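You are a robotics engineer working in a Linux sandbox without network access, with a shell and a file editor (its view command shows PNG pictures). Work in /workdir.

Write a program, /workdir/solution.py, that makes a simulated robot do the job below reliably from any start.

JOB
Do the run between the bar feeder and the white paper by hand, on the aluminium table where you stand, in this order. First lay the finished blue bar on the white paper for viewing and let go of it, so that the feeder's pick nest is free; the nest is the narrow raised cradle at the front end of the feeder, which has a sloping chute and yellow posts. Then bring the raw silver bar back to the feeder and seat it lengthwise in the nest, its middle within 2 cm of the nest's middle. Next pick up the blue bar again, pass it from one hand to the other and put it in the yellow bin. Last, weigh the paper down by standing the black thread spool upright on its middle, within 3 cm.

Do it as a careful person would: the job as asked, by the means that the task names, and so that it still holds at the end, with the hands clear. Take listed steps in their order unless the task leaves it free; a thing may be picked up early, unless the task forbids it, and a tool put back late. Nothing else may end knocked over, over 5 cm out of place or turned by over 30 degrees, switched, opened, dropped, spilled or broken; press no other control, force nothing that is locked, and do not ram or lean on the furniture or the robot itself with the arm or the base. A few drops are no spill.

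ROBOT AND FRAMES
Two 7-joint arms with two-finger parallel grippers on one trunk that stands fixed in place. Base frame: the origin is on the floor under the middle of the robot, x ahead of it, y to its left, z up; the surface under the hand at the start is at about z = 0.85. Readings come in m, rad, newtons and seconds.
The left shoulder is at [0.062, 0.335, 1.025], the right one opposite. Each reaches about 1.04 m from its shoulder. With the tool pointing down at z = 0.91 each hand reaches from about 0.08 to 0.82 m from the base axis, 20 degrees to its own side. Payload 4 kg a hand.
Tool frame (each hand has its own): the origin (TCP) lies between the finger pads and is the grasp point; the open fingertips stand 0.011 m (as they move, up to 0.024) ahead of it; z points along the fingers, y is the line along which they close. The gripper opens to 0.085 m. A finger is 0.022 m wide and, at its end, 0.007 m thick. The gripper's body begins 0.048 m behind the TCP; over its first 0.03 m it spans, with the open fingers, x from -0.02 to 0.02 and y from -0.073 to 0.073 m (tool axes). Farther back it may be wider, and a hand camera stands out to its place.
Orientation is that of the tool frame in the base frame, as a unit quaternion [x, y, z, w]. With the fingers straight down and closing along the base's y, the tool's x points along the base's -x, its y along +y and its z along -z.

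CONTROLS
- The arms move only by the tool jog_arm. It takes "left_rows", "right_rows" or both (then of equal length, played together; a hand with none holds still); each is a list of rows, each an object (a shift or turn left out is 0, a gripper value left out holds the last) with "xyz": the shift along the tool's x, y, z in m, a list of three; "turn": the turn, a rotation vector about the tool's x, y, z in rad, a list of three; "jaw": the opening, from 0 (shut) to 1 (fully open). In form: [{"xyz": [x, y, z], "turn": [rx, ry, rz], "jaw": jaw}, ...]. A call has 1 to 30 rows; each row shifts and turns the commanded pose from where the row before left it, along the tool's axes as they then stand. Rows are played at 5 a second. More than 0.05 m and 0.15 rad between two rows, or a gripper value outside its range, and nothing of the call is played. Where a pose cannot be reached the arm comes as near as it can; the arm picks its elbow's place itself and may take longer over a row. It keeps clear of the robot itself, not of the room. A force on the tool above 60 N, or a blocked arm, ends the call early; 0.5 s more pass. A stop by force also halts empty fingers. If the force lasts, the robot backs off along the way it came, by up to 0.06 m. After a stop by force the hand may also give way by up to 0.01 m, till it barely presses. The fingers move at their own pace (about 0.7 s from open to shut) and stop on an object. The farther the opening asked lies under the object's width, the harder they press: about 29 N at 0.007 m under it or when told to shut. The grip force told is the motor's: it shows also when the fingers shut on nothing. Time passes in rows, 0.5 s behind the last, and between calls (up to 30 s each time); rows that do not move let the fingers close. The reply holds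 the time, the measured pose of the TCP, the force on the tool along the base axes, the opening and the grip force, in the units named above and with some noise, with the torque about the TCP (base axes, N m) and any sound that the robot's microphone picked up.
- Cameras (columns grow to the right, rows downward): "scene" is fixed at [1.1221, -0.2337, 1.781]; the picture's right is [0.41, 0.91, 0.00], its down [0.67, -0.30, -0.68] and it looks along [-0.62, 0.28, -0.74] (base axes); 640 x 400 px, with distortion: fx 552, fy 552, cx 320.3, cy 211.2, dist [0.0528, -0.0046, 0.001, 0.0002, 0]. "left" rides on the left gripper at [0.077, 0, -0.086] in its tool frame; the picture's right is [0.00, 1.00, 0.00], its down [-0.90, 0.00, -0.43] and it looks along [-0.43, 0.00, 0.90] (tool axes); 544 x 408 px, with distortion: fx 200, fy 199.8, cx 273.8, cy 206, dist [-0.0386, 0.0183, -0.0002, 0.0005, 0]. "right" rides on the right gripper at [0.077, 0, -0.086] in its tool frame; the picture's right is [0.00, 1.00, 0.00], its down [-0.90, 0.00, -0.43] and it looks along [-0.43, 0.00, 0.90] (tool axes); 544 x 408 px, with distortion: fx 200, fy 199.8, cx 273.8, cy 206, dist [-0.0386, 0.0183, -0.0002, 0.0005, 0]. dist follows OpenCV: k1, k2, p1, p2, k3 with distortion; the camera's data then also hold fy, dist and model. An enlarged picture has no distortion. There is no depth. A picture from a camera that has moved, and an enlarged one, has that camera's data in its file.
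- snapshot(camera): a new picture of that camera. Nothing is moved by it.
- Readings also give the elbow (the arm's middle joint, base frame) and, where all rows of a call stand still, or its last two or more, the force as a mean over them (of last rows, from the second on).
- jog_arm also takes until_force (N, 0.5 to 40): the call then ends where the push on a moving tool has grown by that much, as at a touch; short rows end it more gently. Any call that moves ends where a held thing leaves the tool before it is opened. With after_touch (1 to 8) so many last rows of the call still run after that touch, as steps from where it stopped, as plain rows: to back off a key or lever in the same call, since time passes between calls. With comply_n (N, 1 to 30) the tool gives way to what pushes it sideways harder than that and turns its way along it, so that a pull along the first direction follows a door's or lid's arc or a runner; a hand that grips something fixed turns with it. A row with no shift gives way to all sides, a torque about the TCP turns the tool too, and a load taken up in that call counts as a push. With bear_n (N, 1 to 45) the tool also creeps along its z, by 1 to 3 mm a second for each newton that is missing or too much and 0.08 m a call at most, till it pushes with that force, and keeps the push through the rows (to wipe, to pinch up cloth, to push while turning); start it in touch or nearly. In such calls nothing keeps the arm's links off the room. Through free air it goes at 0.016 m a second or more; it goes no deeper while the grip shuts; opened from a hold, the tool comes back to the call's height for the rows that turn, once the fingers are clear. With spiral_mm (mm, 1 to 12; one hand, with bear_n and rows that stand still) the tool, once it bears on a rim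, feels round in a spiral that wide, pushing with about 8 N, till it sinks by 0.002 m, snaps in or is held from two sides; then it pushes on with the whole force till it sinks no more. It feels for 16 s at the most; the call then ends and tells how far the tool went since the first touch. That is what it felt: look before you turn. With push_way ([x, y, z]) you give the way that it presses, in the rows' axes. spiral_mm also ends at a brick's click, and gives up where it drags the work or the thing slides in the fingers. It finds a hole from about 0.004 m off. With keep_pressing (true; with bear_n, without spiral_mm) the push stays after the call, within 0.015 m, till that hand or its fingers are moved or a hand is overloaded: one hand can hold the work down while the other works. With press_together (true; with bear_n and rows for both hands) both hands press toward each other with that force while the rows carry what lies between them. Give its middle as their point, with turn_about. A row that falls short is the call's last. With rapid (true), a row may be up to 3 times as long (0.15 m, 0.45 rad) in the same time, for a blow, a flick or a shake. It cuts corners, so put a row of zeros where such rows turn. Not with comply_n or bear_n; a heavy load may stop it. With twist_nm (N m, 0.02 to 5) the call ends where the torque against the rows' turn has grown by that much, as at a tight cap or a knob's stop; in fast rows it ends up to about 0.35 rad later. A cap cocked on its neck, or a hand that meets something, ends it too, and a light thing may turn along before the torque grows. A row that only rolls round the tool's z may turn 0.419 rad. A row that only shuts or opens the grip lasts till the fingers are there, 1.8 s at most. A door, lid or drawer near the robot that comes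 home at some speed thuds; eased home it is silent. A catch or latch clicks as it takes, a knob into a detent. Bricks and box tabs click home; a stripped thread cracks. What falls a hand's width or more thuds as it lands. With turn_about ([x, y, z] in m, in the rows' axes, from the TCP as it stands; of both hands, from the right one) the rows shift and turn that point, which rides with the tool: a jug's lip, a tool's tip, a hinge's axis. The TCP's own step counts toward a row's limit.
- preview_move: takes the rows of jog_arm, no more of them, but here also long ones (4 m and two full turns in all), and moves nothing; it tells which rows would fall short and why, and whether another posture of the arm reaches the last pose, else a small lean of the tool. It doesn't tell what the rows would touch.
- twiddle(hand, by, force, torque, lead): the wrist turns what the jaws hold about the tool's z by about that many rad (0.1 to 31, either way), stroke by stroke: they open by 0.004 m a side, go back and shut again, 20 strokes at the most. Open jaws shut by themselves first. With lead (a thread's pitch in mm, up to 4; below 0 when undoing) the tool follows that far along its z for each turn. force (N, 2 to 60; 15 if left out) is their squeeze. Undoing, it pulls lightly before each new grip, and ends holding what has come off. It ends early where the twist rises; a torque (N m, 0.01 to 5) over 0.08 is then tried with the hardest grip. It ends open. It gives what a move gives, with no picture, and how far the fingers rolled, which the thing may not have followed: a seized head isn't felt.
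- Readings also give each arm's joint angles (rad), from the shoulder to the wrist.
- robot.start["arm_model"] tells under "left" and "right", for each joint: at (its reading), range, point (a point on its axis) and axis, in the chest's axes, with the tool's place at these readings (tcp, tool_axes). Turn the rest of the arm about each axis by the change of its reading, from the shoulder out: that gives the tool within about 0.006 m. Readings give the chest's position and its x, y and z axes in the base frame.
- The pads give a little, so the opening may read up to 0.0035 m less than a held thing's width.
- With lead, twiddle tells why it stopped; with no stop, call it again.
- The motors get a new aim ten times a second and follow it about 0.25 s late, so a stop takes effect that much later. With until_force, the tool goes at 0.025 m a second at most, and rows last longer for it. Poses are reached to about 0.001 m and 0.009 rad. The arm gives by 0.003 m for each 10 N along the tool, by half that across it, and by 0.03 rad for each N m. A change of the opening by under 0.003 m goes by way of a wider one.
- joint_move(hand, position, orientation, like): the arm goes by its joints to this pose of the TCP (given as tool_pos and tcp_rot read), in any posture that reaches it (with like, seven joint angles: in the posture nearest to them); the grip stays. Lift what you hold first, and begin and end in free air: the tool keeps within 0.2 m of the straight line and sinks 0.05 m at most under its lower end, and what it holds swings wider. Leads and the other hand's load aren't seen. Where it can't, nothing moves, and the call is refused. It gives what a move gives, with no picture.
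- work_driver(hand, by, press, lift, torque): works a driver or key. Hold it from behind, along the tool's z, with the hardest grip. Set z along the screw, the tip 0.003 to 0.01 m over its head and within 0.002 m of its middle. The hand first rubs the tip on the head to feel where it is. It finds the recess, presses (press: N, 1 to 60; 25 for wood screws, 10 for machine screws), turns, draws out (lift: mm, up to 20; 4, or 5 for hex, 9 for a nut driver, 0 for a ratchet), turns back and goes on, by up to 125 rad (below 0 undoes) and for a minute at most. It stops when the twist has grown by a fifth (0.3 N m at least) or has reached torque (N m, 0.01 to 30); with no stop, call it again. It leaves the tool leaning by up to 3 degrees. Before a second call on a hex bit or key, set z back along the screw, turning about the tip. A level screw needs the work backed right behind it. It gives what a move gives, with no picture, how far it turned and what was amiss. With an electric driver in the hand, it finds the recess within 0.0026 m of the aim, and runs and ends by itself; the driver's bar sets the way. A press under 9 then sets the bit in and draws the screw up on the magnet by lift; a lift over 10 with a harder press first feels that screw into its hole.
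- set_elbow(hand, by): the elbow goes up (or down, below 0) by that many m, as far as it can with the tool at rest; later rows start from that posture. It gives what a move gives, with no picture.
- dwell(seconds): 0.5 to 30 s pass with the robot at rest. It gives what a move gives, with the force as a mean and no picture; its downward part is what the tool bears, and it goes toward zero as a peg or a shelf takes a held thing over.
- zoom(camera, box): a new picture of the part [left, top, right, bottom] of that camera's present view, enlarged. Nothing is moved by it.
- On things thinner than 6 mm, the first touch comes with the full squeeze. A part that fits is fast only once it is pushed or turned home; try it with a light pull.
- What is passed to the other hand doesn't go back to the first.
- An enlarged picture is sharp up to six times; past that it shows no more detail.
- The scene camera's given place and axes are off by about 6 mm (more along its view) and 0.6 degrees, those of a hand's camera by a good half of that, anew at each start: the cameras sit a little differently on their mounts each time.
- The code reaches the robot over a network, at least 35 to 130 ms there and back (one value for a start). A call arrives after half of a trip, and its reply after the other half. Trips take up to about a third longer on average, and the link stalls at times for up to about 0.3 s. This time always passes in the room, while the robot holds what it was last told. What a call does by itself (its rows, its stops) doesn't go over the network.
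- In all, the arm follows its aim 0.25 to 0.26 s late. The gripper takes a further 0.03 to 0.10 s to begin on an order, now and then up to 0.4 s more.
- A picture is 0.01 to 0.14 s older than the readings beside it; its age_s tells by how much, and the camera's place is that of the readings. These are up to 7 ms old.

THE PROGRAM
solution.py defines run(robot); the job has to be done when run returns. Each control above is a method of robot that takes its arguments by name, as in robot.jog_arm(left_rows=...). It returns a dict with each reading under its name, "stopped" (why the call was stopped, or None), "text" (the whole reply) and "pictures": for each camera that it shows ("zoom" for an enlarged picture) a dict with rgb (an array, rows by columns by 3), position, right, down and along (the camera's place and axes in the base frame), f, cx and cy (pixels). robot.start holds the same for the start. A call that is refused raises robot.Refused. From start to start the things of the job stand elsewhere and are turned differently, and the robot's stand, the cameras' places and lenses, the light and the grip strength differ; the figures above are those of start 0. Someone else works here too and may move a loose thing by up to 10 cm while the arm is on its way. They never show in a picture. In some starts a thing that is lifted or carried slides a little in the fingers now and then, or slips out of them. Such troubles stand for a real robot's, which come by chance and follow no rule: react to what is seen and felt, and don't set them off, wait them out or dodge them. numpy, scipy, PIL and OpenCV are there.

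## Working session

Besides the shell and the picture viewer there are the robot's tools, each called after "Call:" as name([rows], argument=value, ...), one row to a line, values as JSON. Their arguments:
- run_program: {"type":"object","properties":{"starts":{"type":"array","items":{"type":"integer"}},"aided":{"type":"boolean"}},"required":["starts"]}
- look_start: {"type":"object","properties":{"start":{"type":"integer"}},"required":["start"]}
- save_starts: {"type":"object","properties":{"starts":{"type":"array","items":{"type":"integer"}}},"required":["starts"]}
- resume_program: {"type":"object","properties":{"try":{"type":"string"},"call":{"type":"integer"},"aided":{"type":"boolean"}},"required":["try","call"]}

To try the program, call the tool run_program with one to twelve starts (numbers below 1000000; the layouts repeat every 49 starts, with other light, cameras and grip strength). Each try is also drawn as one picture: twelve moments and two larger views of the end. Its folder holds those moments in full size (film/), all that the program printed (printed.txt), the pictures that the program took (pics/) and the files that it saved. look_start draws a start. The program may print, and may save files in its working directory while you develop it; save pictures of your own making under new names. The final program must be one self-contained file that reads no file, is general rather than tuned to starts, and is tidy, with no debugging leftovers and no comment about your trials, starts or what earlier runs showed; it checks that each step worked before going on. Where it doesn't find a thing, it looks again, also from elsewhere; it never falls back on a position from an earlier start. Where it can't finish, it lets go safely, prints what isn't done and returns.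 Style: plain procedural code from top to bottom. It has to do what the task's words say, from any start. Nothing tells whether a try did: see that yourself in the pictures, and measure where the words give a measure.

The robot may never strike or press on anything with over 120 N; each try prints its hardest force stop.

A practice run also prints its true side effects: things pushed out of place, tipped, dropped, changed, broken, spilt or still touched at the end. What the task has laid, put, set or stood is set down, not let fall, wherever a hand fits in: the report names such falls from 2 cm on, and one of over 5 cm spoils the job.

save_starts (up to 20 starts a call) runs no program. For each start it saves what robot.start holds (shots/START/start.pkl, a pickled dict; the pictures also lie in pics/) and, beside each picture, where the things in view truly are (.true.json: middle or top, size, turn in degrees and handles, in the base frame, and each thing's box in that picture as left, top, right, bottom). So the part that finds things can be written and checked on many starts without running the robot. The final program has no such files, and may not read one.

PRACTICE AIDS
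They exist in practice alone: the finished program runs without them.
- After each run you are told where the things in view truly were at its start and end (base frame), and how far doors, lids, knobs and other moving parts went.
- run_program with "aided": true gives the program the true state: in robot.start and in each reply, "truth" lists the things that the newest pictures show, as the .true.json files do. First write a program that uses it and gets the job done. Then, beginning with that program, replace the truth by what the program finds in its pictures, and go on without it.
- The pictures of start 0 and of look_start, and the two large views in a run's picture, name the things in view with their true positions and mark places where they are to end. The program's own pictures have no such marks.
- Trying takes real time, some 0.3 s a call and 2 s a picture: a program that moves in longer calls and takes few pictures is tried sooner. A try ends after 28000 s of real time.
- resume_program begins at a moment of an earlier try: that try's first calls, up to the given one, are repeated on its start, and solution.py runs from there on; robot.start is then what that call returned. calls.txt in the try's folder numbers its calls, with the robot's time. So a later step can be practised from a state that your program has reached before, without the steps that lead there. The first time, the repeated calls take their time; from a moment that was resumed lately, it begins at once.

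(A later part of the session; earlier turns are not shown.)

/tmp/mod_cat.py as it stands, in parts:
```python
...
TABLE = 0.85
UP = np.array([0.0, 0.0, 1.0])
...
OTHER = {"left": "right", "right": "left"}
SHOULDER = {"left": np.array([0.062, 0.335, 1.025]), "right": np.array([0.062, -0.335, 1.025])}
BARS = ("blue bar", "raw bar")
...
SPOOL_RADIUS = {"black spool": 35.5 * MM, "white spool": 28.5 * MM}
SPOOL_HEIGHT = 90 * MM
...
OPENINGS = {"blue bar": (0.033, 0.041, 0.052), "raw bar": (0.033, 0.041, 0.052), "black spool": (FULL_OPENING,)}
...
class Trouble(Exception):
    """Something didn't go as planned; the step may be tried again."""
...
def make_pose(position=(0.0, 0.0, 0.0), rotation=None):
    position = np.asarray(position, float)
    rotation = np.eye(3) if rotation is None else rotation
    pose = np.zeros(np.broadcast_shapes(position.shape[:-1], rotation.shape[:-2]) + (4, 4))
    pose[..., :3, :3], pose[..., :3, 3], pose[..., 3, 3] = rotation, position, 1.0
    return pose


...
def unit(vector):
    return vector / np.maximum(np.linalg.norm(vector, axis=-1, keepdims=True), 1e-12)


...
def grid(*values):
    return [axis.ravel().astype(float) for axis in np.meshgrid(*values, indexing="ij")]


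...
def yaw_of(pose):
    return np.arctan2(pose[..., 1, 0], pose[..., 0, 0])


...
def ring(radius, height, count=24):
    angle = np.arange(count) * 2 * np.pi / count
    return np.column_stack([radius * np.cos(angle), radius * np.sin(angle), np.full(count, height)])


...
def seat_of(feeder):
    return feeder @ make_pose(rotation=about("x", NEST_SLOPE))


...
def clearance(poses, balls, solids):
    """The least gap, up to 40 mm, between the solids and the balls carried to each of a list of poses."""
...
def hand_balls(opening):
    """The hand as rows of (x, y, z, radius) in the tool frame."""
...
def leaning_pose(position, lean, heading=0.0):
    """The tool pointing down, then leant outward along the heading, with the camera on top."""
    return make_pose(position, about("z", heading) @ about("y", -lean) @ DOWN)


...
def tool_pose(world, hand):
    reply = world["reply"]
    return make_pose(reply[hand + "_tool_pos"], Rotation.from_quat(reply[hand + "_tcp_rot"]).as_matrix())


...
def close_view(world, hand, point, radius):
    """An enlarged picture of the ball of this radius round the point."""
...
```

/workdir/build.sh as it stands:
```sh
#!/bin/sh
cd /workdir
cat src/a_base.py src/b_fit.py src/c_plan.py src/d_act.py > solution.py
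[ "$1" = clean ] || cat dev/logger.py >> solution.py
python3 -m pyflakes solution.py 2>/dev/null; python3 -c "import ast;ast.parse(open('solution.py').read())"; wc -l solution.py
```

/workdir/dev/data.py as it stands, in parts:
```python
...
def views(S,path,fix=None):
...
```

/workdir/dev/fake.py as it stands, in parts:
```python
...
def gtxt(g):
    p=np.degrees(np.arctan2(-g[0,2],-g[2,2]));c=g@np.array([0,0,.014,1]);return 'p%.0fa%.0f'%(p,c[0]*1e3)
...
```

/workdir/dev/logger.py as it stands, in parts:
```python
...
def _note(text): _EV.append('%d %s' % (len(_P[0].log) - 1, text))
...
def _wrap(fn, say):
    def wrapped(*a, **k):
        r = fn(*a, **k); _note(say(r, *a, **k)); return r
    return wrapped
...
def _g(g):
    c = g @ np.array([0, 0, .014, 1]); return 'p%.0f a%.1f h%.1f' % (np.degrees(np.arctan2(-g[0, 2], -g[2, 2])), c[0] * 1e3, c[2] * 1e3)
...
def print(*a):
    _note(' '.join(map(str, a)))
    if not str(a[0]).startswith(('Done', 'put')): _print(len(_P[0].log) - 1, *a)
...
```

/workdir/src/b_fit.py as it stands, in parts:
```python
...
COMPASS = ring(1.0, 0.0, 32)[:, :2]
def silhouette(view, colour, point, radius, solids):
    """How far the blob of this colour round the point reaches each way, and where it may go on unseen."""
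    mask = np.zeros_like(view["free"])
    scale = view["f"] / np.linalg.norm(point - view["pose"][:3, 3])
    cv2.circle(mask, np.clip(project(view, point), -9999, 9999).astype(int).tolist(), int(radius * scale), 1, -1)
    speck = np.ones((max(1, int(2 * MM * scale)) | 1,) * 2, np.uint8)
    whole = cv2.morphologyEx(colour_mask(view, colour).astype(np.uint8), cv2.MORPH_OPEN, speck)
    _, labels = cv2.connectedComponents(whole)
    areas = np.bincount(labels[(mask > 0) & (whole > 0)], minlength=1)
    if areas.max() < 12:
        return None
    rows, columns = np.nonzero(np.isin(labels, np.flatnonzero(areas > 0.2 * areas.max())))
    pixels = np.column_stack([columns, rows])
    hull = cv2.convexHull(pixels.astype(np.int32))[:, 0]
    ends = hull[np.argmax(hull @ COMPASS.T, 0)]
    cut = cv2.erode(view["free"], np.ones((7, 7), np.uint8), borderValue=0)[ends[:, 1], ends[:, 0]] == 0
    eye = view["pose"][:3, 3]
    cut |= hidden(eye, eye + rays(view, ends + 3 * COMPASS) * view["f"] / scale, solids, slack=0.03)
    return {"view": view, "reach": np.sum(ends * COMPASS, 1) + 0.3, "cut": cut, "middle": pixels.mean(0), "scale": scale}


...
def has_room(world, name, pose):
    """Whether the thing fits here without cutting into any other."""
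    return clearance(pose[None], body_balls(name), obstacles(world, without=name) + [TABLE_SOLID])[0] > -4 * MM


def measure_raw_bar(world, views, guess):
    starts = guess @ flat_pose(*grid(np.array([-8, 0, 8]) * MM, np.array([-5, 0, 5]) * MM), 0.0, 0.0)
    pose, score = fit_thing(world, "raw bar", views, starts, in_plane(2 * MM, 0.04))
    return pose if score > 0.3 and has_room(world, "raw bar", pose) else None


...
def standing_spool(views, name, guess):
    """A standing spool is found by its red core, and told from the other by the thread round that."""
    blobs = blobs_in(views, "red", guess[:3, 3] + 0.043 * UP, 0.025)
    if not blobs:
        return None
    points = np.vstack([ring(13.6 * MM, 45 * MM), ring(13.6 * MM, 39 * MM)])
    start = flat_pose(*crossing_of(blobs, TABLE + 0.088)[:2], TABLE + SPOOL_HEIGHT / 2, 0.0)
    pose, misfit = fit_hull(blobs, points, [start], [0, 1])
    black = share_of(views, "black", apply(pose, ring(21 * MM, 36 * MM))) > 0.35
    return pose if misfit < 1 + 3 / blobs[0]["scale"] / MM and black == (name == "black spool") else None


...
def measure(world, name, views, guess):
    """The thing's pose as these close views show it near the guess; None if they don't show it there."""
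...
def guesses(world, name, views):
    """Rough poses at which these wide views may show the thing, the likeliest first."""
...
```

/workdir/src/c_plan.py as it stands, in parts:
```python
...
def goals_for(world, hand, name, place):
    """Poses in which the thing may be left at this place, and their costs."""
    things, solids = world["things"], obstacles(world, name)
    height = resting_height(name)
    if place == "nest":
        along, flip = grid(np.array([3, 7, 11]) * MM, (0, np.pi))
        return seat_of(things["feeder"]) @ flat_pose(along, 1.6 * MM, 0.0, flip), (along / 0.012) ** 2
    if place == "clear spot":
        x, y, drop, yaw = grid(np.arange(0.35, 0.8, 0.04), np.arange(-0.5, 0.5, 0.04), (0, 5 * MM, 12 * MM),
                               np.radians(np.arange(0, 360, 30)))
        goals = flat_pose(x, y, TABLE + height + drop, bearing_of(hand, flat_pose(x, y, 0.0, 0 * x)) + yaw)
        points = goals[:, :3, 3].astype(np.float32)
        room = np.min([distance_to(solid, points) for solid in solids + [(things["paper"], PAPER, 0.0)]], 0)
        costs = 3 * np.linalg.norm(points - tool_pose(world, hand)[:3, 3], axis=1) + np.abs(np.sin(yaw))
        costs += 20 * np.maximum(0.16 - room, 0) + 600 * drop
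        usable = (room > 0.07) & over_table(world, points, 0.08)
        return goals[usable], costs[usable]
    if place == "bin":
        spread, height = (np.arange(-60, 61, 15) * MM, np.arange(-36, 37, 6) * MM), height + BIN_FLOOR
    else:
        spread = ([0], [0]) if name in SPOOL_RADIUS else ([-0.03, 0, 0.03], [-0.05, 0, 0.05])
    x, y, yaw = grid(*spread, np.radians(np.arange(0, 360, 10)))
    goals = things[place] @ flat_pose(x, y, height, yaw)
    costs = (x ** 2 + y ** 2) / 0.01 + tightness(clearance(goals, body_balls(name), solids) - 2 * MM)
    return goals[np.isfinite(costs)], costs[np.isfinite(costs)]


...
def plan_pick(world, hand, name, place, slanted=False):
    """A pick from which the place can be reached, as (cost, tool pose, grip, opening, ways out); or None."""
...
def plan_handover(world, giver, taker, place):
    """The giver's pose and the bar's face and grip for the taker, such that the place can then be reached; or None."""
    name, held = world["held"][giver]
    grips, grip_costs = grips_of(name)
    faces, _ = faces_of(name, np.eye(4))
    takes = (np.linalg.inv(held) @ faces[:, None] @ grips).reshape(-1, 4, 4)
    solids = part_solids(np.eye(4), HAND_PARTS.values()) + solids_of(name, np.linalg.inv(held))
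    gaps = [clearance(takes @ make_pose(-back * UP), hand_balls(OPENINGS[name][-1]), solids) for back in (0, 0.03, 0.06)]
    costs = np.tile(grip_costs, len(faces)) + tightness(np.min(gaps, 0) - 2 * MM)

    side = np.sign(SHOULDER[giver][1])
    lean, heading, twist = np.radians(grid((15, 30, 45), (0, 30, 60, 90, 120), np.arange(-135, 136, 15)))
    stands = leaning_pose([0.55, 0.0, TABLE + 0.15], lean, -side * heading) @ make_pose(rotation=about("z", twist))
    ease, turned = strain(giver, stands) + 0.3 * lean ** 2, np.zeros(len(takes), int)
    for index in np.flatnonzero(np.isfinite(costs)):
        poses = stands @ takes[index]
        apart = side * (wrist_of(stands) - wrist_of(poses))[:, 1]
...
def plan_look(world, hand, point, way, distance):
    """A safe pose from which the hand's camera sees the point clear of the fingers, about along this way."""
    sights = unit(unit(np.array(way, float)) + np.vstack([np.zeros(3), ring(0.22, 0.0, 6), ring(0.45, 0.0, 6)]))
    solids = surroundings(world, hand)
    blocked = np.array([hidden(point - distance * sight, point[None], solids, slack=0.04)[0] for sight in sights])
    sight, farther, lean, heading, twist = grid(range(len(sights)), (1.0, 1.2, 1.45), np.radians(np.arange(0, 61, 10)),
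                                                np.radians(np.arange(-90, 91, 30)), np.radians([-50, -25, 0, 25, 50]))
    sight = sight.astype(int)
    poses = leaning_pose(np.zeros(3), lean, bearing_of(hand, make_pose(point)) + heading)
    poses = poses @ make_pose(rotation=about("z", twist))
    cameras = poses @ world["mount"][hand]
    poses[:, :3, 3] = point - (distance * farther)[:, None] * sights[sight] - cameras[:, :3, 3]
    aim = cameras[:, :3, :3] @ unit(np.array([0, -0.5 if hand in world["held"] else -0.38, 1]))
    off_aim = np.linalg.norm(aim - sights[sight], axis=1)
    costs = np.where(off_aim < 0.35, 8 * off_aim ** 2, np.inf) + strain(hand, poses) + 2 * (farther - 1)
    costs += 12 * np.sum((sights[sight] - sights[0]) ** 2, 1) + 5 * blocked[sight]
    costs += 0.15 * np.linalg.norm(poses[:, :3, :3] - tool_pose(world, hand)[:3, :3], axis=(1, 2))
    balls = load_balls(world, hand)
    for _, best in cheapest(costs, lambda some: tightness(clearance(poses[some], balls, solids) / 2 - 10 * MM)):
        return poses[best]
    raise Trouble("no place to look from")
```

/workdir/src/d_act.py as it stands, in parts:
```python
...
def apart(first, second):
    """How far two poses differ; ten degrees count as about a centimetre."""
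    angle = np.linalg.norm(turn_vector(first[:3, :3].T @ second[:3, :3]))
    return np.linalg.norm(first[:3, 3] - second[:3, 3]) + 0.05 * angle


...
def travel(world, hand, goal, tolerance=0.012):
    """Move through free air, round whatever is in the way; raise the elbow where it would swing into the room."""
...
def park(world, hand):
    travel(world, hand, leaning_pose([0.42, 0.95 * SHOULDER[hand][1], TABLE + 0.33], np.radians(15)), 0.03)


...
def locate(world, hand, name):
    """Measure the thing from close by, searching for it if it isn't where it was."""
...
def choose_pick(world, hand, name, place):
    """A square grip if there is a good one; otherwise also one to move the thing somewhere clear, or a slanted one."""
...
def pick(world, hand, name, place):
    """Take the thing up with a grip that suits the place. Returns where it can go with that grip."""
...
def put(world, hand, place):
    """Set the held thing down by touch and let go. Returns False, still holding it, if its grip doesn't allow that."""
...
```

```bash
cd /workdir; cat src/d_act.py
```

```text
# ---------------------------------------------------------------- moving

def jog(world, hand, rows, **options):
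    """Play the rows and check that nothing held has been lost. Returns whether the arm was stopped early."""
    world["reply"] = world["robot"].jog_arm(**{hand + "_rows": rows + [{"xyz": [0, 0, 0]}]}, **options)
    for holder, (name, _) in list(world["held"].items()):
        if opening_of(world, holder) < WIDTH[name] - 8 * MM:
            x, y = held_pose(world, holder)[:2, 3]
            world["things"][name] = flat_pose(x, y, TABLE + resting_height(name), yaw_of(held_pose(world, holder)))
            world["measured"].discard(name)
            del world["held"][holder]
            set_opening(world, holder, RELEASE[name])
            raise Trouble(f"the {name} slipped out of the {holder} hand")
    return bool(world["reply"]["stopped"])


def follow(world, hand, poses, **options):
    """Jog through the poses. Returns whether the arm was stopped early."""
    for first in range(0, len(poses), 29):
        chain = [tool_pose(world, hand), *poses[first:first + 29]]
        steps = [np.linalg.inv(a) @ b for a, b in zip(chain, chain[1:])]
        rows = [{"xyz": limited(step[:3, 3], 0.049), "turn": limited(turn_vector(step[:3, :3]), 0.149)}
                for step in steps]
        if jog(world, hand, rows, **options):
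            return True
    return False


def limited(vector, size):
    return (unit(vector) * min(np.linalg.norm(vector), size)).tolist()


def apart(first, second):
    """How far two poses differ; ten degrees count as about a centimetre."""
    angle = np.linalg.norm(turn_vector(first[:3, :3].T @ second[:3, :3]))
    return np.linalg.norm(first[:3, 3] - second[:3, 3]) + 0.05 * angle


def set_opening(world, hand, opening):
    jog(world, hand, [{"jaw": float(np.clip(opening / FULL_OPENING, 0, 1))}])


def travel(world, hand, goal, tolerance=0.012):
    """Move through free air, round whatever is in the way; raise the elbow where it would swing into the room."""
    for leg in range(5):
        nearly = leg > 0 and apart(tool_pose(world, hand), goal) < 0.02
        path = path_through(hand, [tool_pose(world, hand)] + ([goal] if nearly else plan_route(world, hand, goal)))
        gaps = arm_along(world, hand, path)[1]
        cramped = np.flatnonzero(gaps[1:] < min(0.02, gaps[0] - 2 * MM))
        if follow(world, hand, path[:cramped[0]] if len(cramped) else path):
            reason = world["reply"]["stopped"]
            jog(world, hand, [])
            raise Trouble(f"the {hand} arm was stopped: {reason}")
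        if len(cramped):
            world["reply"] = world["robot"].set_elbow(hand=hand, by=0.15)
        elif apart(tool_pose(world, hand), goal) < (tolerance if leg < 2 else max(tolerance, 4 * MM)):
            return
    raise Trouble(f"the {hand} arm can't get there")


def creep(world, hand, goal, step, force):
    """Move straight to the pose, but stop at a touch. Returns whether there was one."""
    path = path_between(hand, tool_pose(world, hand), goal, step, 0.03)
    return follow(world, hand, path, until_force=force)


def withdraw(world, hand, goal):
    if creep(world, hand, goal, 5 * MM, 20):
        raise Trouble(f"the {hand} hand met something on its way out")


def park(world, hand):
    travel(world, hand, leaning_pose([0.42, 0.95 * SHOULDER[hand][1], TABLE + 0.33], np.radians(15)), 0.03)


# ---------------------------------------------------------------- looking

# For each thing: the ways to look at it, from how far, and how much round it to enlarge.
LOOKS = {
    "feeder": ([(0, 0, -1), (0, 0.55, -1)], 0.26, 0.12),
    "blue bar": ([(0, -0.1, -1), (0.6, 0, -1), (0, 0.5, -1)], 0.27, 0.085),
    "raw bar": ([(0, 0.4, -1), (0.3, 0, -1)], 0.24, 0.085),
    "black spool": ([(0.4, -0.25, -1), (0.1, 0.45, -1)], 0.29, 0.09),
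    "paper": ([(0, 0, -1)], 0.36, 0.19),
    "bin": ([(0, 0, -1)], 0.4, 0.19),
}
LOOK_AT = {"feeder": (0.04, 0.01, 0.0), "bin": (0.0, 0.0, 0.07)}
# Lookouts high over the table as (x, y, lean in degrees): two for the first look round, two more for a search.
LOOKOUTS = {"left": [(0.48, 0.2, 25), (0.66, 0.26, 40), (0.4, 0.36, 10), (0.72, 0.02, 40)],
            "right": [(0.48, -0.3, 25), (0.68, -0.25, 35), (0.38, -0.12, 10), (0.7, -0.42, 35)]}


def go_to_lookout(world, hand, index):
    x, y, lean = LOOKOUTS[hand][index]
    travel(world, hand, leaning_pose([x, y, TABLE + 0.35], np.radians(lean)), 0.03)


def look_round(world, hand, lookouts):
    views = []
    for index in lookouts:
        go_to_lookout(world, hand, index)
        views.append(wide_view(world, hand))
    return views


def places_to_look(world, hand, name):
    """Where the thing was last, then where pictures from here and from ever more lookouts put it."""
    if name in world["things"]:
        yield world["things"][name]
    views = [wide_view(world, "scene"), wide_view(world, hand)]
    yield from guesses(world, name, views)[:2]
    for lookouts in ((0, 1), (2, 3)):
        views += look_round(world, hand, lookouts)
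        yield from guesses(world, name, views)
    if OTHER[hand] not in world["held"]:
        park(world, hand)
        views += look_round(world, OTHER[hand], range(4))
        park(world, OTHER[hand])
        yield from guesses(world, name, views)


def look_closely(world, hand, name, guess):
    ways, distance, radius = LOOKS[name]
    point, views = apply(guess, np.array([LOOK_AT.get(name, (0.0, 0.0, 0.0))]))[0], []
    for way in ways:
        travel(world, hand, plan_look(world, hand, point, way, distance))
        views.append(close_view(world, hand, point, radius))
    return measure(world, name, views, guess)


def locate(world, hand, name):
    """Measure the thing from close by, searching for it if it isn't where it was."""
    world["measured"].discard(name)
    for guess in places_to_look(world, hand, name):
        pose = look_closely(world, hand, name, guess)
        if pose is not None and np.linalg.norm((pose - guess)[:3, 3]) > 0.04:
            pose = look_closely(world, hand, name, pose)
        if pose is not None:
            world["things"][name] = pose
            world["measured"].add(name)
            return
    raise Trouble(f"the {name} can't be found")


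def glance(world, hand, name):
    """Measure the thing again from where the hand is. Returns how far it has moved; infinity if it is gone."""
    known = world["things"][name]
    view = wide_view(world, hand) if name == "bin" else close_view(world, hand, known[:3, 3], 0.075)
    pose = measure(world, name, [view], known)
    if pose is None:
        world["measured"].discard(name)
        return np.inf
    world["things"][name] = pose
    world["measured"].add(name)
    return apart(pose, known)


def check_grip(world, hand):
    """See how a held bar lies in the fingers now. Returns how far it has slid."""
    name, known, tool = world["held"][hand][0], held_pose(world, hand), tool_pose(world, hand)
    if name in SPOOL_RADIUS:
        return 0.0
    pose = measure_in_hand(world, hand, close_view(world, hand, (tool @ [0.035, 0, 0.015, 1])[:3], 0.07))
    world["held"][hand] = name, np.linalg.inv(pose) @ tool
    return apart(pose, known)


def survey(world):
    """Calibrate the hand cameras on the fingers and find everything that stands on the table."""
    views = [wide_view(world, "scene")]
    for hand in ("right", "left"):
        set_opening(world, hand, FULL_OPENING)
        seen, pads = [], []
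        for index in (0, 1):
            seen += look_round(world, hand, [index])
            pads.append(close_view(world, hand, tool_pose(world, hand)[:3, 3], 0.06))
        fix = mount_error(pads, world["mount"][hand])
        world["mount"][hand] = world["mount"][hand] @ fix
        views += [dict(view, pose=view["pose"] @ fix) for view in seen]
    for name in ("feeder", "bin", "black spool", "white spool", "blue bar", "paper", "raw bar"):
        found = guesses(world, name, views)
        if not found and len(views) < 7:
            views += look_round(world, "left", (2, 3))
            found = guesses(world, name, views)
        if found:
            world["things"][name] = found[0]
        elif name == "feeder":
            raise Trouble("the feeder can't be found")
    locate(world, "right", "bin")
    park(world, "right")
    locate(world, "left", "feeder")
    locate(world, "left", "raw bar")


# ---------------------------------------------------------------- picking, placing and passing

def choose_pick(world, hand, name, place):
    """A square grip if there is a good one; otherwise also one to move the thing somewhere clear, or a slanted one."""
    options = []
    for target, slanted, extra in ((place, False, 0), (place, True, 0.7), ("clear spot", False, 2), ("clear spot", True, 3)):
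        needed = not options or min(option[0] for option in options) > 1.5 * extra + 0.5
        if needed and (not slanted or (name not in SPOOL_RADIUS and target in ("paper", "clear spot"))):
            plan = plan_pick(world, hand, name, target, slanted)
            if plan:
                options.append((plan[0] + extra, target, plan[1:]))
    if not options:
        world["measured"].discard(name)
        raise Trouble(f"there is no safe grip on the {name}")
    return min(options, key=lambda option: option[0])[1:]


def pick(world, hand, name, place):
    """Take the thing up with a grip that suits the place. Returns where it can go with that grip."""
    if name not in world["measured"]:
        locate(world, hand, name)
    target, (pose, grip, opening, (way_in, way_out)) = choose_pick(world, hand, name, place)
    planned = world["things"][name]
    set_opening(world, hand, opening)
    travel(world, hand, shifted(pose, way_in), 2 * MM)
    if glance(world, hand, name) > 6 * MM:
        raise Trouble(f"the {name} has been moved")
    pose = world["things"][name] @ np.linalg.inv(planned) @ pose
    travel(world, hand, shifted(pose, way_in), MM)
    if creep(world, hand, pose, 4 * MM, 4) and apart(tool_pose(world, hand), pose) > 4 * MM:
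        world["measured"].discard(name)
        withdraw(world, hand, shifted(pose, way_in))
        raise Trouble(f"the fingers met something on their way to the {name}")
    set_opening(world, hand, 0.0)
    world["measured"].discard(name)
    widest = WIDTH[name] if name in SPOOL_RADIUS else 2 * np.abs(pose[:3, 1] @ planned[:3, 1:3]) @ BAR[1:]
    if WIDTH[name] - 5 * MM < opening_of(world, hand) < widest + 3 * MM:
        world["held"][hand] = name, grip
        del world["things"][name]
        if not creep(world, hand, shifted(pose, way_out), 5 * MM, 12):
            check_grip(world, hand)
            return target
        world["things"][name] = held_pose(world, hand)
        del world["held"][hand]
    set_opening(world, hand, opening)
    withdraw(world, hand, shifted(pose, way_in))
    raise Trouble(f"the fingers didn't get the {name} free")


def let_go(world, hand, way_out):
    name = world["held"][hand][0]
    world["things"][name] = held_pose(world, hand)
    del world["held"][hand]
    set_opening(world, hand, min(FULL_OPENING, max(RELEASE[name], opening_of(world, hand) + 0.012)))
    withdraw(world, hand, shifted(tool_pose(world, hand), way_out))


def put(world, hand, place):
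    """Set the held thing down by touch and let go. Returns False, still holding it, if its grip doesn't allow that."""
    name, aside = world["held"][hand][0], np.zeros(3)
    for _ in range(6):
        if place in ("paper", "bin") and place not in world["measured"]:
            locate(world, hand, place)
        placing = workable_placing(world, hand, name, place, world["held"][hand][1][None], np.zeros(1))
        if not placing:
            return False
        goal, (way_out, way_in) = placing[2:]
        travel(world, hand, shifted(goal, way_in) @ world["held"][hand][1], 2 * MM)
        if check_grip(world, hand) > 4 * MM or (place == "bin" and glance(world, hand, "bin") > 8 * MM):
            continue
        pose = shifted(goal, aside) @ world["held"][hand][1]
        travel(world, hand, shifted(pose, way_in), 0.7 * MM)
        touched = (creep(world, hand, shifted(pose, 5 * MM * unit(way_in)), 3 * MM, 3)
                   or creep(world, hand, shifted(pose, -18 * MM * unit(way_in)), MM, 2.5))
        short = (tool_pose(world, hand) - pose)[:3, 3] @ unit(way_in)
        print("put", name, place, touched, round(short * 1000, 1), world["reply"][hand + "_force"])
        if touched and short < (0.007 if place == "nest" else 0.018):
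            let_go(world, hand, way_out)
            world["things"][name] = goal
            world["measured"].add(name)
            return True
        withdraw(world, hand, shifted(pose, way_in))
        world["measured"].discard(place)
        if place == "nest":  # the chute's wall, uphill, is met sooner than the lip, downhill
            aside += seat_of(world["things"]["feeder"])[:3, 1] * (-1.5 if short > 0.019 else 1.5) * MM
    raise Trouble(f"the {name} doesn't come to rest at the {place}")


def bring(world, hand, name, place):
    """Get the thing to the place, by way of a clear spot on the table if it needs a better grip."""
    if place == "paper" and hand not in world["held"]:
        locate(world, hand, place)
    for _ in range(3):
        target = place if hand in world["held"] else pick(world, hand, name, place)
        if target == place and (place == "other hand" or put(world, hand, place)):
            return
        if not put(world, hand, "clear spot"):
            break
    raise Trouble(f"the {name} can't be brought to the {place}")


def pass_over(world, giver, taker):
    name = world["held"][giver][0]
    check_grip(world, giver)
    plan = plan_handover(world, giver, taker, "bin") or plan_handover(world, giver, taker, "clear spot")
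    if not plan:
        put(world, giver, "clear spot")
        raise Trouble("this grip leaves no room for the other hand")
    stand, face, grip = plan
    travel(world, giver, stand)
    set_opening(world, taker, OPENINGS[name][-1])
    back = make_pose(-0.07 * UP)
    travel(world, taker, held_pose(world, giver) @ face @ grip @ back)
    if check_grip(world, giver) > 5 * MM:
        raise Trouble(f"the {name} has slid in the fingers")
    pose = held_pose(world, giver) @ face @ grip
    travel(world, taker, pose @ back, MM)
    if not creep(world, taker, pose, 4 * MM, 4):
        set_opening(world, taker, 0.0)
    if abs(opening_of(world, taker) - WIDTH[name]) > 5 * MM:
        set_opening(world, taker, OPENINGS[name][-1])
        withdraw(world, taker, pose @ back)
        raise Trouble(f"the {taker} hand didn't get hold of the {name}")
    world["held"], world["passed"] = {taker: (name, grip)}, True
    set_opening(world, giver, OPENINGS[name][-1])
    withdraw(world, giver, tool_pose(world, giver) @ back)


# ---------------------------------------------------------------- the job

def where_on(world, hand, name, place):
    """The thing's pose in the frame of the place, as it is seen now."""
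    if name not in world["measured"] or glance(world, hand, name) == np.inf:
        locate(world, hand, name)
    if place == "paper":
        locate(world, hand, place)
    return np.linalg.inv(world["things"][place]) @ world["things"][name]


def in_bin(world):
    return np.all(np.abs(where_on(world, "right", "blue bar", "bin")[:3, 3]) < [0.11, 0.068, 0.08])


def lay_blue_bar_on_paper(world):
    bring(world, "left", "blue bar", "paper")
    bar = where_on(world, "left", "blue bar", "paper")
    if np.any(np.abs(apply(bar, corners(BAR))[:, :2]) > PAPER[:2]):
        raise Trouble("the blue bar isn't wholly on the paper")


def seat_raw_bar(world):
    bring(world, "left", "raw bar", "nest")
    bar = where_on(world, "left", "raw bar", "feeder")
    if abs(bar[0, 3]) > 0.017 or np.linalg.norm(bar[1:3, 3]) > 0.005 or abs(bar[0, 0]) < 0.99:
        raise Trouble("the raw bar isn't seated")


def pass_blue_bar_to_bin(world):
    if not world["passed"]:
        bring(world, "left", "blue bar", "other hand")
        pass_over(world, "left", "right")
    park(world, "left")
    if "right" not in world["held"] and in_bin(world) and not plan_pick(world, "right", "blue bar", "bin"):
        print("The blue bar lies in the bin where the fingers can't take it again.")
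    else:
        bring(world, "right", "blue bar", "bin")
        if not in_bin(world):
            raise Trouble("the blue bar isn't in the bin")
    park(world, "right")


def stand_spool_on_paper(world):
    bring(world, "left", "black spool", "paper")
    spool = where_on(world, "left", "black spool", "paper")
    if np.linalg.norm(spool[:2, 3]) > 0.02 or spool[2, 2] < 0.99:
        raise Trouble("the spool doesn't stand on the paper's middle")


STEPS = [("find the things on the table", survey),
         ("lay the blue bar on the paper", lay_blue_bar_on_paper),
         ("seat the raw bar in the nest", seat_raw_bar),
         ("pass the blue bar to the other hand and put it in the bin", pass_blue_bar_to_bin),
         ("stand the black spool on the paper", stand_spool_on_paper)]


def attempt(world, action, tries):
    """Do the action, again after any trouble. Returns whether it worked in the end."""
    for _ in range(tries):
        try:
            action(world)
            return True
        except (Trouble, world["robot"].Refused, ArithmeticError, ValueError, cv2.error) as trouble:
            print(f"Trouble: {trouble}.")
    return False


def free_hands(world):
    for hand in list(world["held"]):
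        put(world, hand, "clear spot")


def clear_hands(world):
    """Lower whatever is still held till it rests, let go, and take both hands away from the work."""
    for hand in SHOULDER:
        if hand in world["held"]:
            height = tool_pose(world, hand)[2, 3] - TABLE
            creep(world, hand, shifted(tool_pose(world, hand), -height * UP), 3 * MM, 4)
            let_go(world, hand, 0.08 * UP)
        park(world, hand)


def run(robot):
    world = new_world(robot)
    left_to_do = list(STEPS)
    while left_to_do and attempt(world, left_to_do[0][1], 10):
        print(f"Done: {left_to_do.pop(0)[0]}.")
    attempt(world, free_hands, 2)
    attempt(world, clear_hands, 3)
    for words, _ in left_to_do:
        print(f"Not done: {words}.")
```

```bash
cd /workdir; cat dev/logger.py dev/dropper.py dev/build_drop.sh; cat dev/fake.py; cat dev/show.py
```

```text
# ---- development logger
import pickle as _pickle, time as _time, copy as _copy, traceback as _tb
_real_run = run
_W = [None]; _TRUTH = {}; _EV = []; _P = [None]
_KEY = {'blue bar':'finished anodised bar','raw bar':'raw aluminium bar','black spool':'thread spool','white spool':'part-used thread spool','bin':'done bin','feeder':'bar feeder','paper':'sheet of paper'}
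_new_world = new_world
def new_world(robot):
    _W[0] = _new_world(robot); return _W[0]
def _state():
    w = _W[0]
    return w and _copy.deepcopy({k: v for k, v in w.items() if k not in ('robot', 'reply')})
class _Proxy:
    def __init__(s, robot):
        s._r = robot; s.start = robot.start; s.Refused = robot.Refused; s.log = []
        s._add('start', {}, robot.start)
    def _add(s, name, kw, rep):
        r = {k: v for k, v in rep.items() if k not in ('scene', 'left', 'right', 'zoom', 'pictures')}
        r['pictures'] = {c: dict(p, rgb=cv2.imencode('.png', p['rgb'])[1]) for c, p in rep.get('pictures', {}).items()}
        for t in rep.get('truth', []): _TRUTH[t['name']] = t
        r['state'] = _state()
        s.log.append((name, kw, r, '/'.join(f.name for f in _tb.extract_stack()[:-2] if f.name not in ('run','<module>','attempt','call','wrapped') and 'solution' in f.filename)))
    def __getattr__(s, name):
        def call(**kw):
            rep = getattr(s._r, name)(**kw)
            s._add(name, kw, rep)
            if name == 'set_elbow': _note('set_elbow ' + rep['text'][:0] + str(rep[kw['hand'] + '_elbow']))
            if rep.get('stopped'): _note('STOP ' + rep['stopped'].replace('stopped in ', '').replace(': the force on the tool changed by as much as was asked', ' touch').split(';')[0])
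            return rep
        return call
def _note(text): _EV.append('%d %s' % (len(_P[0].log) - 1, text))
def _err(name, pose):
    t = _TRUTH.get(_KEY[name])
    if pose is None: return 'None'
    if not t: return str(np.round(pose[:3, 3], 3))
    c = np.array(t.get('centre', t.get('top')), float) - {'feeder': np.array([.207, .095, .055]), 'bin': np.array([0, 0, .004])}.get(name, 0)
    return 'err ' + str(np.round((pose[:3, 3] - c) * 1000).astype(int))
def _wrap(fn, say):
    def wrapped(*a, **k):
        r = fn(*a, **k); _note(say(r, *a, **k)); return r
    return wrapped
_score = [0]
_fit_thing = fit_thing
def fit_thing(*a, **k):
    r = _fit_thing(*a, **k); _score[0] = r[1]; return r
def _g(g):
    c = g @ np.array([0, 0, .014, 1]); return 'p%.0f a%.1f h%.1f' % (np.degrees(np.arctan2(-g[0, 2], -g[2, 2])), c[0] * 1e3, c[2] * 1e3)
measure = _wrap(measure, lambda r, w, n, v, g: 'measure %s x%d %s sc %.2f' % (n, len(v), _err(n, r), _score[0]))
measure_in_hand = _wrap(measure_in_hand, lambda r, w, h, v: 'in hand %s %s sc %.2f moved %s %.0f deg' % (w['held'][h][0], _err(w['held'][h][0], r), _score[0], np.round((np.linalg.inv(held_pose(w, h)) @ r)[[0, 2], 3] * 1e3), np.degrees((np.linalg.inv(held_pose(w, h)) @ r)[0, 2])))
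choose_pick = _wrap(choose_pick, lambda r, w, h, n, p: 'pick %s for %s: %s op %.0f in %s out %s' % (n, r[0], _g(r[1][1]), r[1][2] * 1e3, np.round(unit(r[1][3][0]), 1), np.round(unit(r[1][3][1]), 1)))
plan_handover = _wrap(plan_handover, lambda r, *a: 'handover %s' % (r and _g(r[2])))
mount_error = _wrap(mount_error, lambda r, *a: 'mount %s' % np.round(r[:3, 3] * 1e3, 1))
_print = print
def print(*a):
    _note(' '.join(map(str, a)))
    if not str(a[0]).startswith(('Done', 'put')): _print(len(_P[0].log) - 1, *a)
def run(robot):
    p = _P[0] = _Proxy(robot); t = _time.time()
    try: _real_run(p)
    finally:
        _pickle.dump(p.log, open('log.pkl', 'wb')); open('events.txt', 'w').write('\n'.join(_EV) + '\n')
        _print('real %.0f s, calls %d, robot time %.0f' % (_time.time() - t, len(p.log), _W[0]['reply']['time']))


# ---- development: deliberate drops
_DROPS = dict(DROPS_SPEC)
_rng = [None]; _REF = []
_follow = follow
def follow(world, hand, poses, **options):
    name = world["held"].get(hand, (None,))[0]
    stack = [f.name for f in _tb.extract_stack()]
    if _rng[0] is None: _rng[0] = np.random.default_rng(int(abs(world["robot"].start["left_tool_pos"][0]) * 1e4) + SEED)
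    if name and _DROPS.get(name, 0) > 0 and 'put' in stack and 'travel' in stack and 'locate' not in stack and len(poses) > 4:
        nest = world["things"]["feeder"][:3, 3]
        d = np.linalg.norm(poses[:, :2, 3] - nest[:2], axis=1)
        ok = np.flatnonzero(d < (0.085 if name == 'raw bar' else 0.07)) if 'bar' in name else np.arange(1, len(poses) - 1)
        if 'bin' in ''.join(stack): ok = np.flatnonzero(np.linalg.norm(poses[:, :2, 3] - world["things"]["bin"][:2, 3], axis=1) < .13)
        if len(ok):
            _DROPS[name] -= 1; k = int(_rng[0].choice(ok))
            if k > 5: _follow(world, hand, poses[:k - 4]); poses = poses[k - 4:]; k = 4
            chain = [tool_pose(world, hand), *poses[:k + 3]]
            steps = [np.linalg.inv(a) @ b for a, b in zip(chain, chain[1:])]
            rows = [{"xyz": limited(s[:3, 3], 0.049), "turn": limited(turn_vector(s[:3, :3]), 0.149)} for s in steps]
            rows[k]["jaw"] = min(1.0, (WIDTH[name] + 0.012) / FULL_OPENING)
            rows += [{"xyz": [0, 0, 0]}] * 3
            world["reply"] = world["robot"].jog_arm(**{hand + "_rows": rows})
            _note('DROP ' + name)
            try: set_opening(world, hand, 0.0)
            except Trouble:
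                if name == 'raw bar':
                    for pose, point, radius in _REF: travel(world, hand, pose, MM); extra_view(world, hand, point, radius)
                    point = np.array(_TRUTH[_KEY[name]]['centre']) + _rng[0].normal(0, .008, 3)
                    for way in LOOKS['blue bar'][0]:
                        travel(world, hand, plan_look(world, hand, point, way, .27)); extra_view(world, hand, point, .1)
                    _note('landed %s %s' % (np.round((np.array(_TRUTH[_KEY[name]]['centre']) - nest) * 1e3), {k: v for k, v in _TRUTH[_KEY[name]].items() if k in ('yaw', 'tilt')}))
                raise
            return False
    return _follow(world, hand, poses, **options)
_close_view = close_view
def extra_view(*a): return _close_view(*a)
def close_view(world, hand, point, radius):
    if radius == LOOKS['feeder'][2]: _REF.append((tool_pose(world, hand), point, radius))
    return _close_view(world, hand, point, radius)
def attempt(world, action, tries):
    bad = 0
    for _ in range(tries):
        try:
            action(world); return True
        except Trouble as trouble:
            print(f"Trouble: {trouble}.")
            bad += 'found' in str(trouble) or 'safe grip' in str(trouble)
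            if bad > 1: break
    return action is not survey
STEPS = [STEPS[i] for i in STEP_LIST]
#!/bin/sh
cd /workdir; ./build.sh
echo "DROPS_SPEC=$1; STEP_LIST=$2; SEED=${3:-0}" >> solution.py; cat dev/dropper.py >> solution.py; python3 -m pyflakes solution.py
from data import *
import common,time,sys,pickle,traceback
from t_ik import swivel
S=module('a_base.py','b_fit.py','c_plan.py','d_act.py')
np.set_printoptions(suppress=True,linewidth=200,precision=2)
from scipy.spatial.transform import Rotation
BLUE=pickle.load(open('/workdir/dev/blue.pkl','rb'))
NAMES=('feeder','blue bar','raw bar','bin','paper','black spool','white spool')
def gtxt(g):
    p=np.degrees(np.arctan2(-g[0,2],-g[2,2]));c=g@np.array([0,0,.014,1]);return 'p%.0fa%.0f'%(p,c[0]*1e3)
class Fake:
    class Refused(Exception): pass
    def __init__(s,k):
        st,T=common.load(k);s.start=st;s.r={a:b for a,b in st.items() if a!='pictures'};s.r['stopped']=None
        s.T={n:P for n in NAMES for P in [true_pose(S,T,n)] if P is not None}
        if k in BLUE: s.T['blue bar']=BLUE[k]
        s.w={'robot':s,'reply':s.r};s.held={};s.notes=[];s.gap={};s.maxq3=0;s.lim=0;s.calls=0;s.sw=0
        for h in('left','right'): s.set(h,np.array(s.r[h+'_joint angles']))
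    def set(s,h,q):
        P,A,t=S.arm_at(s.w,h,q);s.r[h+'_joint angles']=q;s.r[h+'_tool_pos']=t[:3,3];s.r[h+'_tcp_rot']=Rotation.from_matrix(t[:3,:3]).as_quat();s.r[h+'_elbow']=P[3]
        if h in s.held: n,g=s.held[h];s.T[n]=t@np.linalg.inv(g)
    def tag(s): return '/'.join(f.name for f in traceback.extract_stack() if 'mod_cat' in f.filename and f.name not in('run','attempt','jog','follow','travel','bring'))
    def jog_arm(s,left_rows=None,right_rows=None,until_force=None,**k):
        h='left' if left_rows else 'right';rows=left_rows or right_rows;s.calls+=1;s.r['stopped']=None
        assert len(rows)<=30
        P=S.tool_pose(s.w,h);path=[];tag=s.tag()
        if 'put/creep' in tag and 'withdraw' not in tag and until_force==2.5: s.r['stopped']='force'
        for row in rows:
            if 'jaw' in row:
                op=row['jaw']*.085;s.held.pop(h,None)
                if op<.01:
                    n=min(S.WIDTH,key=lambda n:np.linalg.norm(s.T[n][:3,3]-P[:3,3]));op=S.WIDTH[n];s.held[h]=(n,np.linalg.inv(s.T[n])@P)
                s.r[h+'_opening']=op
            for f in (.5,1): path.append(P@S.make_pose(np.array(row.get('xyz',[0,0,0.]))*f,S.turn(np.array(row.get('turn',[0,0,0.]))*f)))
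            P=path[-1]
        if s.r['stopped']:
            path=[p for p in path if np.linalg.norm(p[:3,3]-P[:3,3])>.0179];path+=path[-1:]*2
        s.w['things']={};q,_=S.arm_along(s.w,h,np.array(path+path[-1:]));pl=np.array([S.arm_at(s.w,h,x)[0] for x in q]);lo,hi=np.transpose(s.start['arm_model'][h]['range'])
        g=S.clearance(S.make_pose(pl[:,3]),np.array([[0,0,0,.07]]),S.solids_of('feeder',s.T['feeder'])).min()
        if g<.02: s.notes.append('ELBOW%.0f %s'%(g*1e3,tag))
        over=np.maximum(lo-q,q-hi).max(0)
        if over.max()>0: s.notes.append('LIMIT j%d %.2f %s'%(np.argmax(over)+1,over.max(),tag))
        s.maxq3=max(s.maxq3,np.abs(q[:,2]).max());s.sw=max(s.sw,max(abs(swivel(p)) for p in pl));s.set(h,q[-1]);return dict(s.r)
    def set_elbow(s,hand,by):
        s.notes.append('set_elbow '+s.tag());q=np.array(s.r[hand+'_joint angles']);T=S.tool_pose(s.w,hand)
        for _ in range(300):
            P,A,t=S.arm_at(s.w,hand,q);J=np.hstack([np.cross(A,t[:3,3]-P),A]).T;n=np.linalg.svd(J)[2][-1]
            d=(S.arm_at(s.w,hand,q+.01*n)[0][3,2]-P[3,2])
            q=q+np.sign(d)*.01*n+np.linalg.pinv(J)@np.r_[(T-t)[:3,3],S.turn_vector(T[:3,:3]@t[:3,:3].T)]
        s.set(hand,q);return dict(s.r)
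def near(w,n,v,g):
    T=w['robot'].T.get(n);return T if T is not None and np.linalg.norm((T-g)[:2,3])<.03 else None
S.wide_view=lambda w,c:{'pose':np.eye(4),'camera':c};S.close_view=lambda *a,**k:{}
S.mount_error=lambda *a:np.eye(4);S.measure=near;S.measure_in_hand=lambda w,h,v:S.held_pose(w,h)
S.guesses=lambda w,n,v:[w['robot'].T[n]] if n in w['robot'].T else []
R=[None]
def wrap(name,say):
    f=getattr(S,name)
    def g(*a,**k):
        r=f(*a,**k);R[0].notes.append(say(r,*a));return r
    setattr(S,name,g)
wrap('choose_pick',lambda r,w,h,n,p:'%s>%s:%s'%(n[:4],r[0][:5],gtxt(r[1][1])))
wrap('plan_handover',lambda r,*a:'HO %s'%(r and '%s z%s'%(gtxt(r[2]),np.round(r[0][:3,2],1))))
S.print=lambda t,*a:None if t.startswith(('Done','put')) else R[0].notes.append(t.upper())
if __name__=='__main__':
  for k in eval(sys.argv[1]):
    t=time.time();r=R[0]=Fake(k)
    if len(r.T)<7 and any(n not in r.T for n in NAMES[:6]): print(k,'missing',[n for n in NAMES if n not in r.T]);continue
    S.run(r);notes=r.notes if len(sys.argv)>2 else [n for n in r.notes if '>' not in n and n[:2]!='HO']
    print(k,'%.0fs c%d q3 %.1f sw %.0f'%(time.time()-t,r.calls,r.maxq3,r.sw),' | '.join(notes)[:600],flush=True)
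import sys,pickle,numpy as np
np.set_printoptions(precision=3,suppress=True,linewidth=200)
from scipy.spatial.transform import Rotation
L=pickle.load(open('/workdir/runs/'+sys.argv[1]+'/log.pkl','rb'))
a,b=int(sys.argv[2]),int(sys.argv[3])
for i,(n,kw,r,t) in enumerate(L):
    if a<=i<=b:
        h='left' if 'left_rows' in kw else 'right' if 'right_rows' in kw else kw.get('hand')
        t='/'.join(x for x in t.split('/') if x not in('jog','follow','_add'))
        if h:
            R=Rotation.from_quat(r[h+'_tcp_rot']).as_matrix()
            print(i,h[0],len(kw.get(h+'_rows',[])),t[-34:],np.array(r[h+'_tool_pos']),'z',np.round(R[:,2],2),*(('q',np.round(r[h+'_joint angles'],2),'el',np.round(r[h+'_elbow'],2)) if len(sys.argv)>4 else ()),'op %.1f'%(r[h+'_opening']*1e3),'F',np.round(r[h+'_force']),'STOP' if r['stopped'] else '')
        else: print(i,n,kw.get('camera'),t[-40:])
```

```bash
cd /workdir; cp -r src dev/src_bak_010
python3 - <<'EOF'
import re
def sub(f,a,b):
    s=open(f).read(); assert s.count(a)==1,(f,a,s.count(a)); open(f,'w').write(s.replace(a,b))
B,C,D='src/b_fit.py','src/c_plan.py','src/d_act.py'
sub(B,'TABLE + SPOOL_HEIGHT / 2, 0.0)\n    pose, misfit','TABLE + SPOOL_HEIGHT / 2, yaw_of(guess))\n    pose, misfit')
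sub(B,'return pose if score > 0.3 and has_room(world, "raw bar", pose) else None','return pose if score > 0.37 and has_room(world, "raw bar", pose) else None')
sub(B,'''    return {"view": view, "reach": np.sum(ends * COMPASS, 1) + 0.3, "cut": cut, "middle": pixels.mean(0), "scale": scale}''',
'''    reach = np.sum(ends * COMPASS, 1) + 0.3
    return {"view": view, "reach": reach, "cut": cut, "middle": pixels.mean(0), "scale": scale}''')
sub(C,'''    """A safe pose from which the hand's camera sees the point clear of the fingers, about along this way."""
    sights = unit(unit(np.array(way, float)) + np.vstack([np.zeros(3), ring(0.22, 0.0, 6), ring(0.45, 0.0, 6)]))
''','''    """A safe pose from which the hand's camera sees the point clear of the fingers, about along this way; or None."""
    sights = unit(unit(np.array(way, float)) + np.vstack([np.zeros(3), *(ring(r, 0.0, 6) for r in (0.22, 0.45, 0.8))]))
''')
sub(C,'''    sight, farther, lean, heading, twist = grid(range(len(sights)), (1.0, 1.2, 1.45), np.radians(np.arange(0, 61, 10)),
                                                np.radians(np.arange(-90, 91, 30)), np.radians([-50, -25, 0, 25, 50]))
''','''    angles = np.radians(np.arange(0, 61, 10)), np.radians(np.arange(-90, 91, 30)), np.radians([-50, -25, 0, 25, 50])
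    sight, farther, lean, heading, twist = grid(range(len(sights)), (1.0, 1.2, 1.45, 1.8), *angles)
''')
sub(C,'''    raise Trouble("no place to look from")''','''    return None''')
sub(C,'''        costs += 20 * np.maximum(0.16 - room, 0) + 600 * drop
''','''        farther = np.max([np.linalg.norm(points - shoulder, axis=1) for shoulder in SHOULDER.values()], 0)
        costs += 20 * np.maximum(0.16 - room, 0) + 6 * np.maximum(farther - 0.74, 0) + 600 * drop
''')
sub(C,'''    gaps = [clearance(takes @ make_pose(-back * UP), hand_balls(OPENINGS[name][-1]), solids) for back in (0, 0.03, 0.06)]
''','''    balls = hand_balls(OPENINGS[name][-1])
    gaps = [clearance(takes @ make_pose(-back * UP), balls, solids) for back in (0, 0.03, 0.06)]
''')
sub(D,'''        travel(world, hand, plan_look(world, hand, point, way, distance))
        views.append(close_view(world, hand, point, radius))
    return measure(world, name, views, guess)''','''        pose = plan_look(world, hand, point, way, distance)
        if pose is not None:
            travel(world, hand, pose)
            views.append(close_view(world, hand, point, radius))
    return measure(world, name, views, guess) if views else None''')
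sub(D,'''    travel(world, hand, leaning_pose([0.42, 0.95 * SHOULDER[hand][1], TABLE + 0.33], np.radians(15)), 0.03)
''','''    pose = leaning_pose([0.42, 0.95 * SHOULDER[hand][1], TABLE + 0.33], np.radians(15))
    if apart(tool_pose(world, hand), pose) > 0.03:
        travel(world, hand, pose, 0.03)
''')
sub(D,'''        yield from guesses(world, name, views)
    if OTHER[hand] not in world["held"]:''','''        yield from guesses(world, name, views)
    if name in BARS:
        yield seat_of(world["things"]["feeder"])
    if OTHER[hand] not in world["held"]:''')
sub(D,'''    """A square grip if there is a good one; otherwise also one to move the thing somewhere clear, or a slanted one."""
    options = []
    for target, slanted, extra in ((place, False, 0), (place, True, 0.7), ("clear spot", False, 2), ("clear spot", True, 3)):
        needed = not options or min(option[0] for option in options) > 1.5 * extra + 0.5
        if needed and (not slanted or (name not in SPOOL_RADIUS and target in ("paper", "clear spot"))):
            plan = plan_pick(world, hand, name, target, slanted)
            if plan:
                options.append((plan[0] + extra, target, plan[1:]))
''','''    """A square grip if there is a good one; else a slanted one, or one for either hand to move the thing clear."""
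    kinds = [(hand, place, False, 0), (hand, place, True, 0.7),
             (hand, "clear spot", False, 2), (hand, "clear spot", True, 3)]
    if place != "bin":
        kinds += [(OTHER[hand], "clear spot", False, 3.5), (OTHER[hand], "clear spot", True, 4.5)]
    options = []
    for picker, target, slanted, extra in kinds:
        needed = not options or min(option[0] for option in options) > 1.5 * extra + 0.5
        if needed and (not slanted or (name in BARS and target in ("paper", "clear spot"))):
            plan = plan_pick(world, picker, name, target, slanted)
            if plan:
                options.append((plan[0] + extra, picker, target, plan[1:]))
''')
sub(D,'''    if name not in world["measured"]:
        locate(world, hand, name)
    target, (pose, grip, opening, (way_in, way_out)) = choose_pick(world, hand, name, place)
    planned = world["things"][name]
''','''    if name not in world["measured"]:
        park(world, OTHER[hand])
        locate(world, hand, name)
    hand, target, (pose, grip, opening, (way_in, way_out)) = choose_pick(world, hand, name, place)
    planned = world["things"][name]
    park(world, OTHER[hand])
''')
sub(D,'''    if place == "paper" and hand not in world["held"]:
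        locate(world, hand, place)
    for _ in range(3):
        target = place if hand in world["held"] else pick(world, hand, name, place)
        if target == place and (place == "other hand" or put(world, hand, place)):
            return
        if not put(world, hand, "clear spot"):
            break
''','''    if place == "paper" and not world["held"]:
        park(world, OTHER[hand])
        locate(world, hand, place)
    for _ in range(3):
        target = place if world["held"] else pick(world, hand, name, place)
        holder = next(iter(world["held"]))
        if (holder, target) == (hand, place) and (place == "other hand" or put(world, hand, place)):
            return
        if not put(world, holder, "clear spot"):
            break
''')
sub(D,'''        print("put", name, place, touched, round(short * 1000, 1), world["reply"][hand + "_force"])
''','')
sub('dev/logger.py',"""choose_pick = _wrap(choose_pick, lambda r, w, h, n, p: 'pick %s for %s: %s op %.0f in %s out %s' % (n, r[0], _g(r[1][1]), r[1][2] * 1e3, np.round(unit(r[1][3][0]), 1), np.round(unit(r[1][3][1]), 1)))""",
"""choose_pick = _wrap(choose_pick, lambda r, w, h, n, p: 'pick %s by %s for %s: %s op %.0f in %s out %s' % (n, r[0], r[1], _g(r[2][1]), r[2][2] * 1e3, np.round(unit(r[2][3][0]), 1), np.round(unit(r[2][3][1]), 1)))
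import sys as _sys
_creep = creep
def creep(world, hand, goal, step, force):
    r = _creep(world, hand, goal, step, force); f = _sys._getframe(1)
    if f.f_code.co_name == 'put' and (r or force == 2.5):
        v = f.f_locals
        _note('put %s %s %s %.1f %s' % (v['name'], v['place'], r, (tool_pose(world, hand) - v['pose'])[:3, 3] @ unit(v['way_in']) * 1e3, world['reply'][hand + '_force']))
    return r""")
sub('dev/fake.py',"""lambda r,w,h,n,p:'%s>%s:%s'%(n[:4],r[0][:5],gtxt(r[1][1])))""","""lambda r,w,h,n,p:'%s%s>%s:%s'%('' if r[0]==h else 'OTHER ',n[:4],r[1][:5],gtxt(r[2][1])))""")
EOF
./build.sh; awk 'length>120{print FILENAME": "FNR}' src/*.py; grep -n "put raw" runs/010_start22/events.txt runs/010_start24/events.txt | head -20; grep -h "put raw bar nest" runs/00[6-9]*/events.txt runs/010*/events.txt | awk '{print $7}' | sort -n | tr '\n' ' '
```

```text
1662 solution.py
runs/010_start22/events.txt:51:199 put raw bar nest True 15.0 [-0.2, -0.2, -0.5]
runs/010_start22/events.txt:54:204 put raw bar nest True 15.2 [-0.2, -0.8, -0.2]
runs/010_start22/events.txt:57:210 put raw bar nest True 6.1 [-0.1, -1.4, -1.7]
runs/010_start24/events.txt:50:202 put raw bar nest True 16.8 [-0.1, -0.8, -1.4]
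runs/010_start24/events.txt:53:210 put raw bar nest True 3.6 [-0.1, 0.1, -1.6]
-2.5 -1.2 -1.1 -0.7 -0.6 -0.6 -0.5 -0.5 -0.4 -0.3 -0.2 -0.1 -0.1 -0.0 -0.0 0.0 0.1 0.2 0.2 0.4 0.8 1.1 1.1 1.1 1.1 1.6 1.9 3.6 6.1 15.0 15.2 16.8 22.0 22.5 23.9 24.8 
```

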